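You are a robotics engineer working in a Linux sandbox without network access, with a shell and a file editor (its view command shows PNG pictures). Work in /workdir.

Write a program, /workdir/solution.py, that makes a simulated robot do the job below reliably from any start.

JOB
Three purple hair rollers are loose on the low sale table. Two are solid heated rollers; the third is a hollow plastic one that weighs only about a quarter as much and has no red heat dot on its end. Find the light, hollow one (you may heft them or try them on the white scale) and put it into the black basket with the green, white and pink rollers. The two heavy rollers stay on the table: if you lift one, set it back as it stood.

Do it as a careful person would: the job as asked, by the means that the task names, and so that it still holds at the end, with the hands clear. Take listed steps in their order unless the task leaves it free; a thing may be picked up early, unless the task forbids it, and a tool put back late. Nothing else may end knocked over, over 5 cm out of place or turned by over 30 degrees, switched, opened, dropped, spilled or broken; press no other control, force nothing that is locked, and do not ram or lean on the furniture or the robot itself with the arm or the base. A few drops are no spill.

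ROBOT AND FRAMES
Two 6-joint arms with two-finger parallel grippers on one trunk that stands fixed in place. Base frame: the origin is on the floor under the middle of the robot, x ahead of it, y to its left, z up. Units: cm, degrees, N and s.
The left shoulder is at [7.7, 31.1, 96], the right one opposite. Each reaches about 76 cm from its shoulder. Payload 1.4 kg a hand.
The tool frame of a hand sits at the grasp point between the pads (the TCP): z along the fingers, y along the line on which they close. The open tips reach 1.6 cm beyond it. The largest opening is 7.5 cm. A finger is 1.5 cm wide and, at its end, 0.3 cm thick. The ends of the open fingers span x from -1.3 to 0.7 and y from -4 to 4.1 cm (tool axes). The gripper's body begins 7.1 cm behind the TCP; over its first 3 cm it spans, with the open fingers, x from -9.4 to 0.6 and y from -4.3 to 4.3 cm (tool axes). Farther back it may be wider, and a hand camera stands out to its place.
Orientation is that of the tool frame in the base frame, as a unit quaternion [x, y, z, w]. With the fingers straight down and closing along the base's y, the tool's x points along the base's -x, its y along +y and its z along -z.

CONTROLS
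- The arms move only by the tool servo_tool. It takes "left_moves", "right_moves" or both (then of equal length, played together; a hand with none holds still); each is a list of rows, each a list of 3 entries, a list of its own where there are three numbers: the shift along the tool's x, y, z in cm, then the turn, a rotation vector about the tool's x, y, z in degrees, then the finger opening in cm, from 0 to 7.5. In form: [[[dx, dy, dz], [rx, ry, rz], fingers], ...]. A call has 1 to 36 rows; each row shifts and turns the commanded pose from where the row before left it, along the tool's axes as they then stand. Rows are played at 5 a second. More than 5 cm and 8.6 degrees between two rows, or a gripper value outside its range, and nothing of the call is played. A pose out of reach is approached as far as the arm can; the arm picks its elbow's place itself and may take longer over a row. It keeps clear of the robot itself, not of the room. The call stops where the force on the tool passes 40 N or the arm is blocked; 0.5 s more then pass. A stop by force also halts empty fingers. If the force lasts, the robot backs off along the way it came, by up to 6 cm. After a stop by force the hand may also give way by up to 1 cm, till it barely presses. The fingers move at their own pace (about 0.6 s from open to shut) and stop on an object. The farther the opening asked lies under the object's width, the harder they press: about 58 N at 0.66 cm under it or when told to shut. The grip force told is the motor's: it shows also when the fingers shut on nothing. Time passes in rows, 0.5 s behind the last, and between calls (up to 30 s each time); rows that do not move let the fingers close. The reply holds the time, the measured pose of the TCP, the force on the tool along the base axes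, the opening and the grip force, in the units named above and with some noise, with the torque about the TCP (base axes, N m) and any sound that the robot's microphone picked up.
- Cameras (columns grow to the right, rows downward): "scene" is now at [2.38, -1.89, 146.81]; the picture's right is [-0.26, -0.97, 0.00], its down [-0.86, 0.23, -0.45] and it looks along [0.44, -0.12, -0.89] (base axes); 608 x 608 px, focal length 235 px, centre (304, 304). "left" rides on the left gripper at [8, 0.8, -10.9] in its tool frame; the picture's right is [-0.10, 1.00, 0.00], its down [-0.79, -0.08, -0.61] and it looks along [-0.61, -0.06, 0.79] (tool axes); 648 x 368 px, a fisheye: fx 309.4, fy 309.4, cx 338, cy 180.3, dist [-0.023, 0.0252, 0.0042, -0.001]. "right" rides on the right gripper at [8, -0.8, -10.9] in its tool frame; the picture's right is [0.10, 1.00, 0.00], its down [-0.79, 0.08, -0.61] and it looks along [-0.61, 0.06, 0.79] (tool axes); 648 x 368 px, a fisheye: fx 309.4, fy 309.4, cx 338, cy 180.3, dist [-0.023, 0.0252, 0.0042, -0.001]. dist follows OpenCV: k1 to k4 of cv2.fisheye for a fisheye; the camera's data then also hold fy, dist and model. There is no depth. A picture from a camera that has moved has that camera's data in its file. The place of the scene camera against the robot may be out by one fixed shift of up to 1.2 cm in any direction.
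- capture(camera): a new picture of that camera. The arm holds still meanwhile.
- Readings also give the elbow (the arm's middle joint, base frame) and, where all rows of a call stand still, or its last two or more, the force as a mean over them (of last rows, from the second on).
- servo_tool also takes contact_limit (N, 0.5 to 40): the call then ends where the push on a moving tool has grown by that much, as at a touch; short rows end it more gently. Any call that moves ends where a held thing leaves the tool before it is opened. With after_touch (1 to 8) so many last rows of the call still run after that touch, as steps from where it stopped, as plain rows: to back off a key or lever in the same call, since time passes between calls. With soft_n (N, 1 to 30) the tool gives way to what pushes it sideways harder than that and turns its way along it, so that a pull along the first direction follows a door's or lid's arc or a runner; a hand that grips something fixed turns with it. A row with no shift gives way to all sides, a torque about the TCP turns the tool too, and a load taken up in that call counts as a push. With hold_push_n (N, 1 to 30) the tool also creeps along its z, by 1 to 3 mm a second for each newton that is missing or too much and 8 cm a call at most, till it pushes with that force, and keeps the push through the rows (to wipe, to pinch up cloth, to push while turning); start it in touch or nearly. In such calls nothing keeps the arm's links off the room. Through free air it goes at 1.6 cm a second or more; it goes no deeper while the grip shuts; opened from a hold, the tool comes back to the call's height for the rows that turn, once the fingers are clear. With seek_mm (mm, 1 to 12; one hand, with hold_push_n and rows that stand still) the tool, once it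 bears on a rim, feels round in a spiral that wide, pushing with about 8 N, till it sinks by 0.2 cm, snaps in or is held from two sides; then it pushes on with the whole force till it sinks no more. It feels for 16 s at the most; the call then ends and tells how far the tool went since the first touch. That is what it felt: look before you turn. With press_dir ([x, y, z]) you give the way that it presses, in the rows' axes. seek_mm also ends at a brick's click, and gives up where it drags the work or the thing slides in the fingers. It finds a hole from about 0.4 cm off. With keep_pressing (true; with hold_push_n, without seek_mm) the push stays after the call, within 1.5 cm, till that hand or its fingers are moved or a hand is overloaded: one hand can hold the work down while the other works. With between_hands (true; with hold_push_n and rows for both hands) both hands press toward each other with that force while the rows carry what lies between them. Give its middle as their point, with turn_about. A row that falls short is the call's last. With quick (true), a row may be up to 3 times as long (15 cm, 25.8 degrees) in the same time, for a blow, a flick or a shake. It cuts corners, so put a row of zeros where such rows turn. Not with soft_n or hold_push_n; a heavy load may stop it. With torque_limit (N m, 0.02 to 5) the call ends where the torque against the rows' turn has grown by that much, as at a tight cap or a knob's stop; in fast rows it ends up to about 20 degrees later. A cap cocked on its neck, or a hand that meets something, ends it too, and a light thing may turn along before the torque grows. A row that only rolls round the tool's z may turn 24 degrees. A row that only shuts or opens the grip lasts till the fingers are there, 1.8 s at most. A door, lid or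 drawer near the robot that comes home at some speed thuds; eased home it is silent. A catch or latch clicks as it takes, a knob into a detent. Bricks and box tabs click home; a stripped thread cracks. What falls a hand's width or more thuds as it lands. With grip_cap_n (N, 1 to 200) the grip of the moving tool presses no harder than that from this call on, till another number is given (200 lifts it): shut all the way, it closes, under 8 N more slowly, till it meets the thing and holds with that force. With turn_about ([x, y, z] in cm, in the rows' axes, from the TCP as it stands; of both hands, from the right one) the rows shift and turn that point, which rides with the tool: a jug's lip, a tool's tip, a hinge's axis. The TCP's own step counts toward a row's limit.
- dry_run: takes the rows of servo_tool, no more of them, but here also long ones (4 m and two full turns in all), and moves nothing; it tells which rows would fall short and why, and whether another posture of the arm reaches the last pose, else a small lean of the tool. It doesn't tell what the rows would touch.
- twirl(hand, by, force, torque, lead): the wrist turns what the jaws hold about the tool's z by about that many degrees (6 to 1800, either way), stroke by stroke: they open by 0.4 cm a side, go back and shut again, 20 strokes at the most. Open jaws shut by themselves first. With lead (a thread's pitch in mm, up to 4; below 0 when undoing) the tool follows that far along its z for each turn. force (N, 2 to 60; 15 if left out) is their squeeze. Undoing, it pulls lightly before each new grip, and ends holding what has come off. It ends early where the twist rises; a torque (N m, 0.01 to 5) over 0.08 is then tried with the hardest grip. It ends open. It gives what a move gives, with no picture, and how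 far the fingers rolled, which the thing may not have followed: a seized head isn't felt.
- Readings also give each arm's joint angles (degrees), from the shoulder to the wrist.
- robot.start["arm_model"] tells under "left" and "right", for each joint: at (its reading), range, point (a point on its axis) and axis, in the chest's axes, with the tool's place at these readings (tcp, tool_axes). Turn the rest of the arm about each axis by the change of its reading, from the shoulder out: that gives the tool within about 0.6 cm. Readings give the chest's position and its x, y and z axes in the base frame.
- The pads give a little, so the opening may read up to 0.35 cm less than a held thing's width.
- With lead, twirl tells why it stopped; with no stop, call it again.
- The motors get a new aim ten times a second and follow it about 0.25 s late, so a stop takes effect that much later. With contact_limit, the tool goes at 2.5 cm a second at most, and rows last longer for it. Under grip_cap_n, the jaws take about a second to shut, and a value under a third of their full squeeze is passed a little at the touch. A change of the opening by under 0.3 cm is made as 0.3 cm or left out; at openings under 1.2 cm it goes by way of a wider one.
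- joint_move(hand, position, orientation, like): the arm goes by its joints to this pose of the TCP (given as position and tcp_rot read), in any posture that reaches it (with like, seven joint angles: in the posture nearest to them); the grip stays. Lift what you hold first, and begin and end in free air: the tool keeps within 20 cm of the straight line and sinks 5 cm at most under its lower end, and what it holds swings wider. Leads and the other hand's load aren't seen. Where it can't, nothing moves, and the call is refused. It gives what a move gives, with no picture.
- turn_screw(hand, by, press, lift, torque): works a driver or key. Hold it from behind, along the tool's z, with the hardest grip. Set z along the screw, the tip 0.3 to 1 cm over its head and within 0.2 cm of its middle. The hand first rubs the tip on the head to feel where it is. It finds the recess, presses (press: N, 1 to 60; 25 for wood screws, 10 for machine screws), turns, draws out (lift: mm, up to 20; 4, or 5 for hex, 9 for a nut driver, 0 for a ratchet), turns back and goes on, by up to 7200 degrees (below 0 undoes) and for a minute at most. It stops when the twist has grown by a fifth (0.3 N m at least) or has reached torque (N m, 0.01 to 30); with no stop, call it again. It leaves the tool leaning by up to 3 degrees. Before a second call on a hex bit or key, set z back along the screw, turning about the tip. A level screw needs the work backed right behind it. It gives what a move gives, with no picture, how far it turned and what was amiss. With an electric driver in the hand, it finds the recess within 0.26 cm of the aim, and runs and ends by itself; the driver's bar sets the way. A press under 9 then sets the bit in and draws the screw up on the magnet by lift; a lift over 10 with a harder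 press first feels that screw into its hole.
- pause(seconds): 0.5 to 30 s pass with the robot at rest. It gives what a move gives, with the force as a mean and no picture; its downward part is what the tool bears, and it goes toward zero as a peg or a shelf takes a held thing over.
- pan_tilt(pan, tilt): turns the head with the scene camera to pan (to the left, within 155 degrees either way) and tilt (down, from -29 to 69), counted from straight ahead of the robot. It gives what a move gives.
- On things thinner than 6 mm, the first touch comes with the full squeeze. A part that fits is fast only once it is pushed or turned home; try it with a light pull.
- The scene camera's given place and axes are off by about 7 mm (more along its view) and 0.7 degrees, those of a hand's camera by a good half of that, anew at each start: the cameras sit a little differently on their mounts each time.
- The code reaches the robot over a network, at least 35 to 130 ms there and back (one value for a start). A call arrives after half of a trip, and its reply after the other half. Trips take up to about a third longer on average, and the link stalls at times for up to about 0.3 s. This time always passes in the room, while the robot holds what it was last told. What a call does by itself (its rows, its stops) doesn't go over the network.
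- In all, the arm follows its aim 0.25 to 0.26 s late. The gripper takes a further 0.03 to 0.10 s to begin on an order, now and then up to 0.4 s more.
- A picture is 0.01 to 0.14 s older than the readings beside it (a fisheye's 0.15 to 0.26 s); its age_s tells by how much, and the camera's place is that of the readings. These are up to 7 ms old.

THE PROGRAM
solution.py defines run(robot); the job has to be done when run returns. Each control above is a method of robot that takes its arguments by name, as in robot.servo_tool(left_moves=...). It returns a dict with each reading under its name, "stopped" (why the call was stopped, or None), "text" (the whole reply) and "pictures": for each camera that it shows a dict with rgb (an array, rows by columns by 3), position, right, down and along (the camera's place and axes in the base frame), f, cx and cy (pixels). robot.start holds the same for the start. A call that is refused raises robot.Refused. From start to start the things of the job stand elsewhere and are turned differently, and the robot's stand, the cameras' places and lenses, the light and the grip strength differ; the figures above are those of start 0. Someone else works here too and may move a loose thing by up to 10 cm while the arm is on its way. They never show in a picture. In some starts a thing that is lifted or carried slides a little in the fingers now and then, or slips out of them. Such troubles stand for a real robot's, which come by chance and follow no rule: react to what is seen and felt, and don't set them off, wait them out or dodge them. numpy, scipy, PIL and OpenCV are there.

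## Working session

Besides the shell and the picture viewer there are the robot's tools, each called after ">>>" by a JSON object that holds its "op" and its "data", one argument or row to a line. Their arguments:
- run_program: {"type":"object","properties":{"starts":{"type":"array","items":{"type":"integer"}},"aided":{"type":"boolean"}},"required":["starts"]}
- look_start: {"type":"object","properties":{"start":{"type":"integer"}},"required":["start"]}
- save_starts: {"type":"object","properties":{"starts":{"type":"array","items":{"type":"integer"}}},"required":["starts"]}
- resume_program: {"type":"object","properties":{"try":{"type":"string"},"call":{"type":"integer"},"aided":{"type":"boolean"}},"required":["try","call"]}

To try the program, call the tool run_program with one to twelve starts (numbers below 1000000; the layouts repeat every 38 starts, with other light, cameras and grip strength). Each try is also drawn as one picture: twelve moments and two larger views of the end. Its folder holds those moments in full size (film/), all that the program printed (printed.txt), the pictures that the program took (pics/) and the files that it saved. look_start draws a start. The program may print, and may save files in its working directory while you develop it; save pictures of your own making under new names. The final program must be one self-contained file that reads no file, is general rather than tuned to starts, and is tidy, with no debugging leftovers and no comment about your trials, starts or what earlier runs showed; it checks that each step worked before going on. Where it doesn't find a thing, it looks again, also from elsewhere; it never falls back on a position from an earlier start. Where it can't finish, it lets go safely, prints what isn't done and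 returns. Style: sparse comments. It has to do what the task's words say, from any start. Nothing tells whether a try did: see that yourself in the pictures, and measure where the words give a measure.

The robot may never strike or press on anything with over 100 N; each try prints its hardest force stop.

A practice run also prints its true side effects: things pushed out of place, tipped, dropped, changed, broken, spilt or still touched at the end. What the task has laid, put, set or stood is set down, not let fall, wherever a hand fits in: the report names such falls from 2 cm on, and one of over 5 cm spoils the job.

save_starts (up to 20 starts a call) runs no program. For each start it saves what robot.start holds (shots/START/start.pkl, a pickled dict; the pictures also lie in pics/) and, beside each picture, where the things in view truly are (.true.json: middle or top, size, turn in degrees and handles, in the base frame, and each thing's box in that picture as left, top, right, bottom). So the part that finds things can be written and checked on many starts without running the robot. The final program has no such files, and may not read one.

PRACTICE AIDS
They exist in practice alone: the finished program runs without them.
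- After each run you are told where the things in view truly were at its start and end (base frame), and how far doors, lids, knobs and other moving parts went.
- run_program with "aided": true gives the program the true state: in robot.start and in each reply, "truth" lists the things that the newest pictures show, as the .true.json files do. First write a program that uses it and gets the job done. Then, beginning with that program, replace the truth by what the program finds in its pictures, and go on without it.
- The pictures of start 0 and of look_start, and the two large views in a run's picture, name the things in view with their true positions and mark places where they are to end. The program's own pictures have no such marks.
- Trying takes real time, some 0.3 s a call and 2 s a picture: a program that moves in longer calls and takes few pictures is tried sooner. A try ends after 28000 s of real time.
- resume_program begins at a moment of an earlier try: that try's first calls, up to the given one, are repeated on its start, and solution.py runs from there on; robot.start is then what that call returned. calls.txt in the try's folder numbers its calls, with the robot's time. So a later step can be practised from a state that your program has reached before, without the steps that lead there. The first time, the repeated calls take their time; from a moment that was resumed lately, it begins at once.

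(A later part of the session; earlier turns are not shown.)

>>> {"op": "run_program", "data": {
  "starts": [2046,2047,2048,2049,2050,2051,2052,2053,2054,2055,2056,2057]
}}

```text
start 2046: the program ran to its end; ended at 65 s after 51 calls; force stops 0; side effects: none; picture: runs/030_start2046/film.png
truly, at the start (base frame, cm): hair roller middle [65.5, 9.4, 73.2], turned -11.0 degrees; roller basket middle [58.1, -13.2, 75.0], turned -178.0 degrees; heated roller middle [48.5, 12.1, 73.0], turned -140.0 degrees; heated roller middle [86.0, 6.5, 73.0], turned -87.0 degrees; hair roller middle [50.4, -17.0, 73.5], turned -178.0 degrees; hair roller middle [50.1, -10.0, 73.5], turned -178.0 degrees; hair roller middle [61.0, -16.6, 73.5], turned -178.0 degrees; hair roller middle [60.7, -9.6, 73.5], turned -178.0 degrees
truly, at the end (base frame, cm): hair roller middle [55.4, -11.9, 73.5], turned 17.0 degrees; roller basket middle [58.1, -13.2, 75.0], turned -178.0 degrees; heated roller middle [48.5, 12.1, 73.0], turned -140.0 degrees; heated roller middle [86.0, 6.5, 73.0], turned -87.0 degrees; hair roller middle [50.4, -17.0, 73.5], turned -178.0 degrees
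Done: the hollow roller is in the basket.

start 2047: the program ran to its end; ended at 67 s after 52 calls; force stops 0; side effects: none; picture: runs/030_start2047/film.png
truly, at the start (base frame, cm): hair roller middle [55.9, 9.4, 73.2], turned 80.0 degrees; roller basket middle [60.2, -17.5, 75.0], turned -98.0 degrees; heated roller middle [49.6, 1.7, 73.0], turned 36.0 degrees; heated roller middle [76.9, 10.9, 73.0], turned 172.0 degrees; hair clip box middle [28.1, 66.4, 86.7], turned -5.0 degrees; hair net box middle [38.9, 65.3, 88.5], turned -8.0 degrees; perm rod box middle [16.1, 67.5, 85.0], turned -3.0 degrees; hair net box middle [40.1, 65.2, 118.0], turned -5.0 degrees; hair bead box middle [2.8, 68.6, 88.5], turned -8.0 degrees; hair roller middle [57.1, -14.3, 73.5], turned -98.0 degrees; hair roller middle [55.7, -24.8, 73.5], turned -98.0 degrees; hair roller middle [57.9, -9.1, 73.5], turned -98.0 degrees; hair roller middle [64.1, -15.3, 73.5], turned -98.0 degrees; hair roller middle [62.6, -25.8, 73.5], turned -98.0 degrees; hair roller middle [64.8, -10.0, 73.5], turned -98.0 degrees
truly, at the end (base frame, cm): hair roller middle [59.0, -19.6, 73.5], turned 9.0 degrees; roller basket middle [60.2, -17.5, 75.0], turned -98.0 degrees; heated roller middle [49.6, 1.7, 73.0], turned 36.0 degrees; heated roller middle [76.9, 10.9, 73.0], turned 172.0 degrees; hair roller middle [55.6, -24.9, 73.5], turned -98.0 degrees; hair net box middle [38.9, 65.3, 88.5], turned -8.0 degrees; hair net box middle [40.1, 65.2, 118.0], turned -5.0 degrees; hair roller middle [62.6, -25.8, 73.5], turned -98.0 degrees; hair clip box middle [28.1, 66.4, 86.7], turned -5.0 degrees; hair clip box middle [29.1, 65.9, 121.5], turned -3.0 degrees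; hair roller middle [57.1, -14.3, 73.5], turned -98.0 degrees
truly, parts that move: dye scale tare button slides from 0 (shut) to 2 (open) mm: -0 at the start, -0 to -0 on the way, -0 at the end
Done: the hollow roller is in the basket.

start 2048: the program ran to its end; ended at 124 s after 89 calls; force stops 0; side effects: none; picture: runs/030_start2048/film.png
truly, at the start (base frame, cm): hair roller middle [62.4, 16.5, 73.2], turned 50.0 degrees; roller basket middle [55.2, -10.6, 75.0], turned 35.0 degrees; heated roller middle [51.2, 15.5, 73.0], turned 50.0 degrees; heated roller middle [69.9, 15.1, 73.0], turned -111.0 degrees; hair net box middle [22.8, 66.2, 88.5], turned 2.0 degrees; hair clip box middle [12.0, 65.3, 86.7], turned 5.0 degrees; perm rod box middle [-0.1, 64.4, 85.0], turned 7.0 degrees; hair roller middle [46.6, -12.3, 73.5], turned 35.0 degrees; hair roller middle [51.0, -9.3, 73.5], turned 35.0 degrees; hair roller middle [50.6, -18.0, 73.5], turned 35.0 degrees; hair roller middle [55.0, -15.0, 73.5], turned 35.0 degrees; hair roller middle [59.7, -3.3, 73.5], turned 35.0 degrees
truly, at the end (base frame, cm): hair roller middle [57.0, -9.3, 73.5], turned 48.0 degrees; roller basket middle [55.2, -10.6, 75.0], turned 35.0 degrees; heated roller middle [51.2, 15.5, 73.0], turned 50.0 degrees; heated roller middle [69.9, 15.1, 73.0], turned -111.0 degrees; hair roller middle [50.6, -18.0, 73.5], turned 35.0 degrees; hair roller middle [46.6, -12.3, 73.5], turned 35.0 degrees; hair roller middle [55.0, -15.0, 73.5], turned 35.0 degrees; hair net box middle [24.0, 66.3, 118.0], turned 5.0 degrees; hair net box middle [22.8, 66.2, 88.5], turned 2.0 degrees; hair roller middle [51.0, -9.3, 73.5], turned 35.0 degrees
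Done: the hollow roller is in the basket.

start 2049: the program ran to its end; ended at 113 s after 89 calls; force stops 0; side effects: none; picture: runs/030_start2049/film.png
truly, at the start (base frame, cm): hair roller middle [71.5, 5.7, 73.2], turned -60.0 degrees; roller basket middle [61.3, -10.1, 75.0], turned 177.0 degrees; heated roller middle [65.9, 14.5, 73.0], turned 119.0 degrees; heated roller middle [80.7, 0.2, 73.0], turned 62.0 degrees; hair net box middle [33.8, 67.9, 88.5], turned -6.0 degrees; hair clip box middle [22.9, 68.6, 86.7], turned -3.0 degrees; hair net box middle [35.0, 67.9, 118.0], turned -3.0 degrees; perm rod box middle [10.9, 69.3, 85.0], turned -1.0 degrees; hair roller middle [53.2, -13.1, 73.5], turned 177.0 degrees; hair roller middle [53.6, -6.2, 73.5], turned 177.0 degrees
truly, at the end (base frame, cm): hair roller middle [58.5, -10.1, 73.5], turned -113.0 degrees; roller basket middle [61.3, -10.1, 75.0], turned 177.0 degrees; heated roller middle [65.9, 14.5, 73.0], turned 119.0 degrees; heated roller middle [80.7, 0.2, 73.0], turned 62.0 degrees; hair roller middle [53.2, -13.1, 73.5], turned 177.0 degrees; hair net box middle [33.8, 67.9, 88.5], turned -6.0 degrees; hair net box middle [35.0, 67.9, 118.0], turned -3.0 degrees; hair clip box middle [22.9, 68.6, 86.7], turned -3.0 degrees; hair roller middle [53.6, -6.2, 73.5], turned 177.0 degrees; hair clip box middle [24.0, 68.2, 121.5], turned -2.0 degrees; hair roller middle [63.8, -13.7, 73.5], turned 177.0 degrees
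Done: the hollow roller is in the basket.

start 2050: the program ran to its end; ended at 117 s after 89 calls; force stops 0; side effects: none; picture: runs/030_start2050/film.png
truly, at the start (base frame, cm): hair roller middle [70.4, 6.1, 73.2], turned 157.0 degrees; roller basket middle [64.7, -14.4, 75.0], turned -98.0 degrees; heated roller middle [55.7, 7.1, 73.0], turned 8.0 degrees; heated roller middle [84.9, 11.3, 73.0], turned 166.0 degrees; hair clip box middle [24.4, 64.1, 86.7], turned -1.0 degrees; hair net box middle [35.3, 63.9, 88.5], turned -4.0 degrees; hair net box middle [36.5, 63.9, 118.0], turned 0.0 degrees; hair clip box middle [25.5, 63.7, 121.5], turned 1.0 degrees; perm rod box middle [12.4, 64.3, 85.0], turned 1.0 degrees; hair bead box middle [-1.0, 64.5, 88.5], turned -3.0 degrees; hair roller middle [60.1, -21.7, 73.5], turned -98.0 degrees; hair roller middle [61.6, -11.2, 73.5], turned -98.0 degrees; hair roller middle [62.3, -5.9, 73.5], turned -98.0 degrees
truly, at the end (base frame, cm): hair roller middle [63.7, -16.7, 73.5], turned 118.0 degrees; roller basket middle [64.7, -14.4, 75.0], turned -98.0 degrees; heated roller middle [55.7, 7.1, 73.0], turned 8.0 degrees; heated roller middle [84.9, 11.3, 73.0], turned 166.0 degrees
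Done: the hollow roller is in the basket.

start 2051: the program ran to its end; ended at 160 s after 98 calls; force stops 0; side effects: none; picture: runs/030_start2051/film.png
truly, at the start (base frame, cm): hair roller middle [55.0, -54.0, 73.2], turned -18.0 degrees; roller basket middle [38.7, -67.4, 75.0], turned -136.0 degrees; heated roller middle [38.9, -40.2, 73.0], turned -18.0 degrees; heated roller middle [70.1, -66.4, 73.0], turned -113.0 degrees; hair bead box middle [47.6, 42.1, 88.5], turned -53.0 degrees; hair bead box middle [48.1, 41.3, 118.0], turned -49.0 degrees; hair pin box middle [41.0, 50.6, 86.7], turned -52.0 degrees; hair pin box middle [41.4, 50.2, 121.5], turned -53.0 degrees; perm rod box middle [56.1, 31.8, 85.0], turned -48.0 degrees; perm rod box middle [56.8, 31.1, 119.7], turned -49.0 degrees; hair net box middle [34.0, 59.0, 88.5], turned -49.0 degrees; hair roller middle [42.0, -59.3, 73.5], turned -136.0 degrees; hair clip box middle [63.8, 22.5, 86.7], turned -51.0 degrees; hair roller middle [38.2, -63.0, 73.5], turned -136.0 degrees; hair clip box middle [64.1, 21.4, 121.5], turned -49.0 degrees; hair roller middle [46.9, -64.3, 73.5], turned -136.0 degrees
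truly, at the end (base frame, cm): hair roller middle [36.6, -69.2, 73.5], turned 148.0 degrees; roller basket middle [38.7, -67.4, 75.0], turned -136.0 degrees; heated roller middle [38.9, -40.2, 73.0], turned -18.0 degrees; heated roller middle [70.1, -66.4, 73.0], turned -113.0 degrees; perm rod box middle [56.1, 31.8, 85.0], turned -48.0 degrees; hair clip box middle [63.8, 22.5, 86.7], turned -51.0 degrees; hair roller middle [30.5, -70.3, 73.5], turned -136.0 degrees; hair net box middle [70.6, 14.0, 88.5], turned -53.0 degrees; hair net box middle [71.4, 13.1, 118.0], turned -50.0 degrees; hair roller middle [38.2, -63.0, 73.5], turned -136.0 degrees; hair roller middle [35.4, -75.4, 73.5], turned -136.0 degrees
truly, parts that move: dye scale tare button slides from 0 (shut) to 2 (open) mm: -0 at the start, -0 to -0 on the way, -0 at the end
Trying again: not where it was: hollow
Done: the hollow roller is in the basket.

start 2052: the program ran to its end; ended at 121 s after 90 calls; force stops 0; side effects: none; picture: runs/030_start2052/film.png
truly, at the start (base frame, cm): hair roller middle [65.5, 11.3, 73.2], turned 3.0 degrees; roller basket middle [65.6, -9.7, 75.0], turned 167.0 degrees; heated roller middle [48.6, 8.4, 73.0], turned 77.0 degrees; heated roller middle [75.3, 12.2, 73.0], turned 53.0 degrees; hair roller middle [57.1, -11.3, 73.5], turned 167.0 degrees; hair roller middle [58.7, -4.5, 73.5], turned 167.0 degrees; hair roller middle [67.4, -13.8, 73.5], turned 167.0 degrees
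truly, at the end (base frame, cm): hair roller middle [62.8, -9.2, 73.5], turned -2.0 degrees; roller basket middle [65.6, -9.7, 75.0], turned 167.0 degrees; heated roller middle [48.6, 8.4, 73.0], turned 77.0 degrees; heated roller middle [75.3, 12.2, 73.0], turned 53.0 degrees; hair net box middle [36.4, 66.1, 118.0], turned -4.0 degrees
Done: the hollow roller is in the basket.

start 2053: the program ran to its end; ended at 122 s after 89 calls; force stops 0; side effects: none; picture: runs/030_start2053/film.png
truly, at the start (base frame, cm): hair roller middle [70.9, 17.9, 73.2], turned 110.0 degrees; roller basket middle [69.4, -6.2, 75.0], turned -103.0 degrees; heated roller middle [63.3, 20.6, 73.0], turned 3.0 degrees; heated roller middle [80.5, 20.7, 73.0], turned -125.0 degrees
truly, at the end (base frame, cm): hair roller middle [68.3, -9.5, 73.5], turned 85.0 degrees; roller basket middle [69.4, -6.2, 75.0], turned -103.0 degrees; heated roller middle [63.3, 20.6, 73.0], turned 3.0 degrees; heated roller middle [80.5, 20.7, 73.0], turned -125.0 degrees; hair net box middle [21.5, 66.9, 118.0], turned 8.0 degrees; hair net box middle [20.4, 66.8, 88.5], turned 4.0 degrees
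Done: the hollow roller is in the basket.

start 2054: the program ran to its end; ended at 157 s after 125 calls; force stops 0; side effects: none; picture: runs/030_start2054/film.png
truly, at the start (base frame, cm): hair roller middle [69.3, 8.1, 73.2], turned 105.0 degrees; roller basket middle [68.0, -10.5, 75.0], turned 93.0 degrees; heated roller middle [64.0, 15.9, 73.0], turned -159.0 degrees; heated roller middle [81.5, 13.9, 73.0], turned -172.0 degrees; hair roller middle [64.6, -13.4, 73.5], turned 93.0 degrees; hair roller middle [64.0, -2.8, 73.5], turned 93.0 degrees; hair roller middle [65.0, -18.7, 73.5], turned 93.0 degrees
truly, at the end (base frame, cm): hair roller middle [67.3, -7.7, 73.5], turned 40.0 degrees; roller basket middle [68.0, -10.5, 75.0], turned 93.0 degrees; heated roller middle [64.0, 15.9, 73.0], turned -159.0 degrees; heated roller middle [81.5, 13.9, 73.0], turned -172.0 degrees; hair net box middle [33.9, 66.3, 88.5], turned 0.0 degrees; hair net box middle [35.0, 66.4, 118.0], turned 3.0 degrees; hair clip box middle [23.0, 65.9, 86.7], turned 3.0 degrees; hair clip box middle [24.1, 65.6, 121.5], turned 4.0 degrees; hair roller middle [65.0, -18.7, 73.5], turned 93.0 degrees; perm rod box middle [11.9, 65.6, 119.7], turned 4.0 degrees; hair roller middle [64.6, -13.4, 73.5], turned 93.0 degrees; perm rod box middle [11.0, 65.4, 85.0], turned 5.0 degrees
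Trying again: not where it was: hollow
Done: the hollow roller is in the basket.

start 2055: the program ran to its end; ended at 155 s after 105 calls; force stops 0; side effects: none; picture: runs/030_start2055/film.png
truly, at the start (base frame, cm): hair roller middle [68.4, 1.4, 73.2], turned 122.0 degrees; roller basket middle [62.9, -21.2, 75.0], turned -178.0 degrees; heated roller middle [50.3, 8.3, 73.0], turned -41.0 degrees; heated roller middle [82.5, 2.6, 73.0], turned -99.0 degrees; hair roller middle [54.9, -17.9, 73.5], turned -178.0 degrees; hair roller middle [55.1, -24.9, 73.5], turned -178.0 degrees; hair roller middle [65.5, -17.6, 73.5], turned -178.0 degrees
truly, at the end (base frame, cm): hair roller middle [60.1, -21.0, 73.5], turned 110.0 degrees; roller basket middle [62.9, -21.2, 75.0], turned -178.0 degrees; heated roller middle [50.3, 8.3, 73.0], turned -41.0 degrees; heated roller middle [82.5, 2.6, 73.0], turned -99.0 degrees; hair roller middle [55.1, -24.9, 73.5], turned -178.0 degrees
truly, parts that move: dye scale tare button slides from 0 (shut) to 2 (open) mm: -0 at the start, -0 to -0 on the way, -0 at the end
Trying again: not where it was: hollow
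Done: the hollow roller is in the basket.

start 2056: the program ran to its end; ended at 67 s after 52 calls; force stops 0; side effects: none; picture: runs/030_start2056/film.png
truly, at the start (base frame, cm): hair roller middle [68.6, -1.3, 73.2], turned -66.0 degrees; roller basket middle [69.7, -20.3, 75.0], turned -12.0 degrees; heated roller middle [49.7, -6.4, 73.0], turned -73.0 degrees; heated roller middle [86.5, 4.2, 73.0], turned -117.0 degrees; hair clip box middle [27.7, 62.4, 86.7], turned -6.0 degrees; hair net box middle [38.5, 61.3, 88.5], turned -8.0 degrees; perm rod box middle [15.7, 63.5, 85.0], turned -3.0 degrees; hair net box middle [39.6, 61.2, 118.0], turned -5.0 degrees; hair bead box middle [2.4, 64.8, 88.5], turned -8.0 degrees; hair roller middle [61.1, -22.0, 73.5], turned -12.0 degrees
truly, at the end (base frame, cm): hair roller middle [71.8, -21.3, 73.5], turned -18.0 degrees; roller basket middle [69.7, -20.3, 75.0], turned -12.0 degrees; heated roller middle [49.7, -6.4, 73.0], turned -73.0 degrees; heated roller middle [86.5, 4.2, 73.0], turned -117.0 degrees; hair net box middle [39.6, 61.2, 118.0], turned -5.0 degrees; hair net box middle [38.5, 61.3, 88.5], turned -8.0 degrees; hair clip box middle [28.7, 61.9, 121.5], turned -4.0 degrees; hair clip box middle [27.7, 62.4, 86.7], turned -6.0 degrees; hair roller middle [61.1, -22.0, 73.5], turned -12.0 degrees; perm rod box middle [16.6, 63.6, 119.7], turned -4.0 degrees; perm rod box middle [15.7, 63.5, 85.0], turned -3.0 degrees; hair roller middle [62.6, -15.2, 73.5], turned -12.0 degrees; hair roller middle [66.3, -23.1, 73.5], turned -12.0 degrees
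truly, parts that move: dye scale tare button slides from 0 (shut) to 2 (open) mm: -0 at the start, -0 to -0 on the way, -0 at the end
Done: the hollow roller is in the basket.

start 2057: the program ran to its end; ended at 84 s after 58 calls; force stops 0; side effects: none; picture: runs/030_start2057/film.png
truly, at the start (base frame, cm): hair roller middle [59.8, 11.3, 73.2], turned 0.0 degrees; roller basket middle [59.1, -11.4, 75.0], turned -170.0 degrees; heated roller middle [52.9, 8.4, 73.0], turned -1.0 degrees; heated roller middle [72.0, 12.6, 73.0], turned -178.0 degrees; hair roller middle [50.7, -9.3, 73.5], turned -170.0 degrees; hair roller middle [52.0, -16.2, 73.5], turned -170.0 degrees; hair roller middle [61.2, -7.4, 73.5], turned -170.0 degrees
truly, at the end (base frame, cm): hair roller middle [56.5, -11.7, 73.5], turned -42.0 degrees; roller basket middle [59.1, -11.4, 75.0], turned -170.0 degrees; heated roller middle [52.9, 8.4, 73.0], turned -1.0 degrees; heated roller middle [72.0, 12.6, 73.0], turned -178.0 degrees; hair roller middle [52.0, -16.2, 73.5], turned -170.0 degrees
truly, parts that move: dye scale tare button slides from 0 (shut) to 2 (open) mm: -0 at the start, -0 to -0 on the way, -0 at the end
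Trying again: not where it was: hollow
Done: the hollow roller is in the basket.
```

```bash
cd /workdir; python - <<'E'
import cv2,numpy as np
d='runs/029_start2037/pics/'
ims=[cv2.imread(d+f) for f in ('075_right.png','079_right.png','090_right.png','102_right.png')]
cv2.imwrite('pics/sheet2037.png',np.vstack([np.hstack(ims[:2]),np.hstack(ims[2:])]))
E
cmp dev/main.py solution.py && echo same; cat runs/02[89]_*/printed.txt runs/030_*/printed.txt | sort | uniq -c
```

```text
same
     36 Done: the hollow roller is in the basket.
      2 Trying again: not where it was: basket
     12 Trying again: not where it was: hollow
```

View /workdir/pics/sheet2037.png

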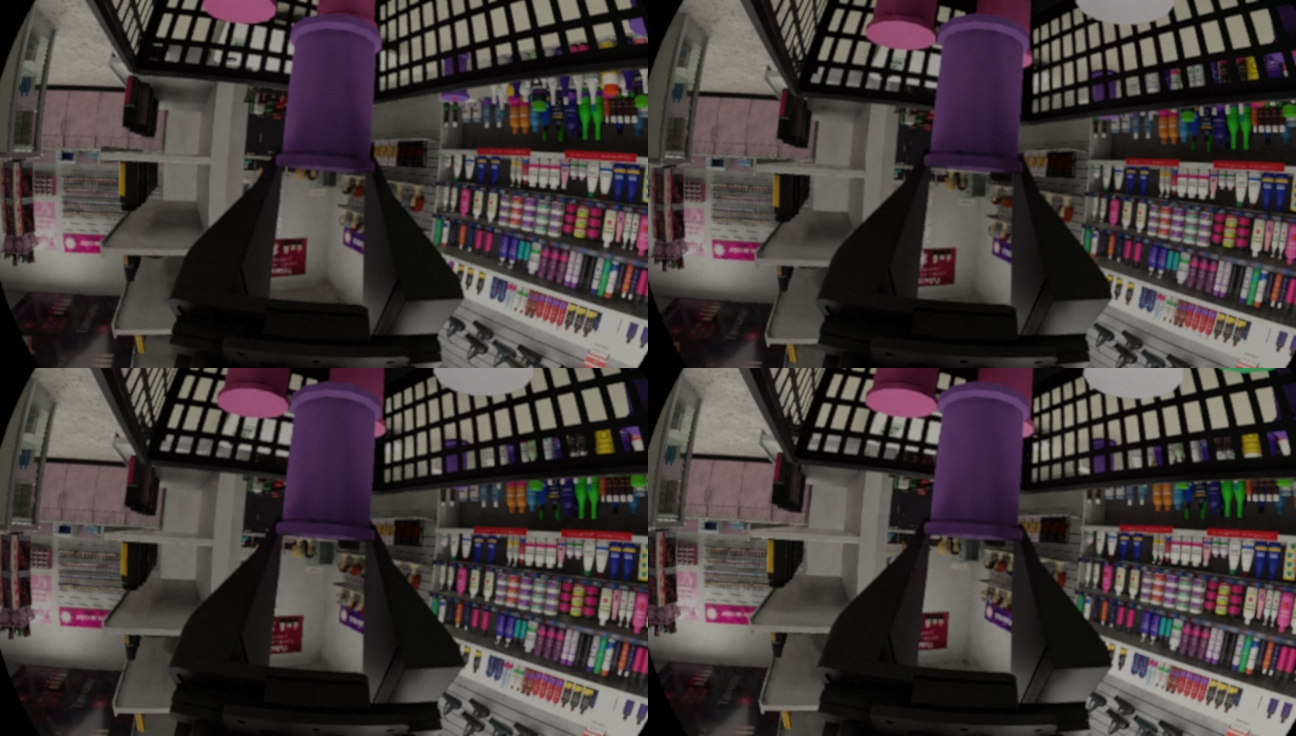

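View /workdir/runs/030_start2054/film.png

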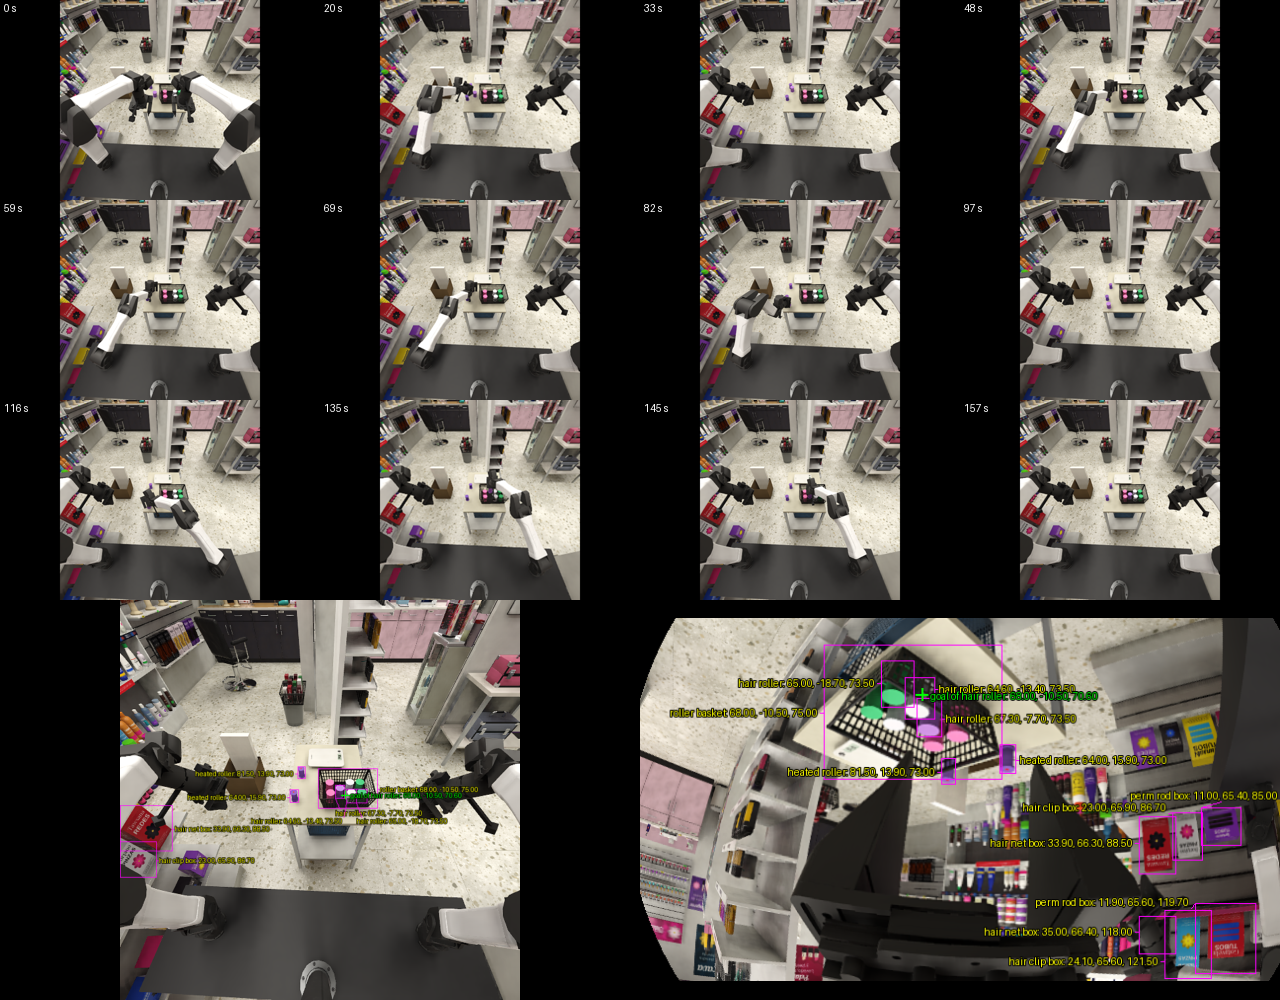

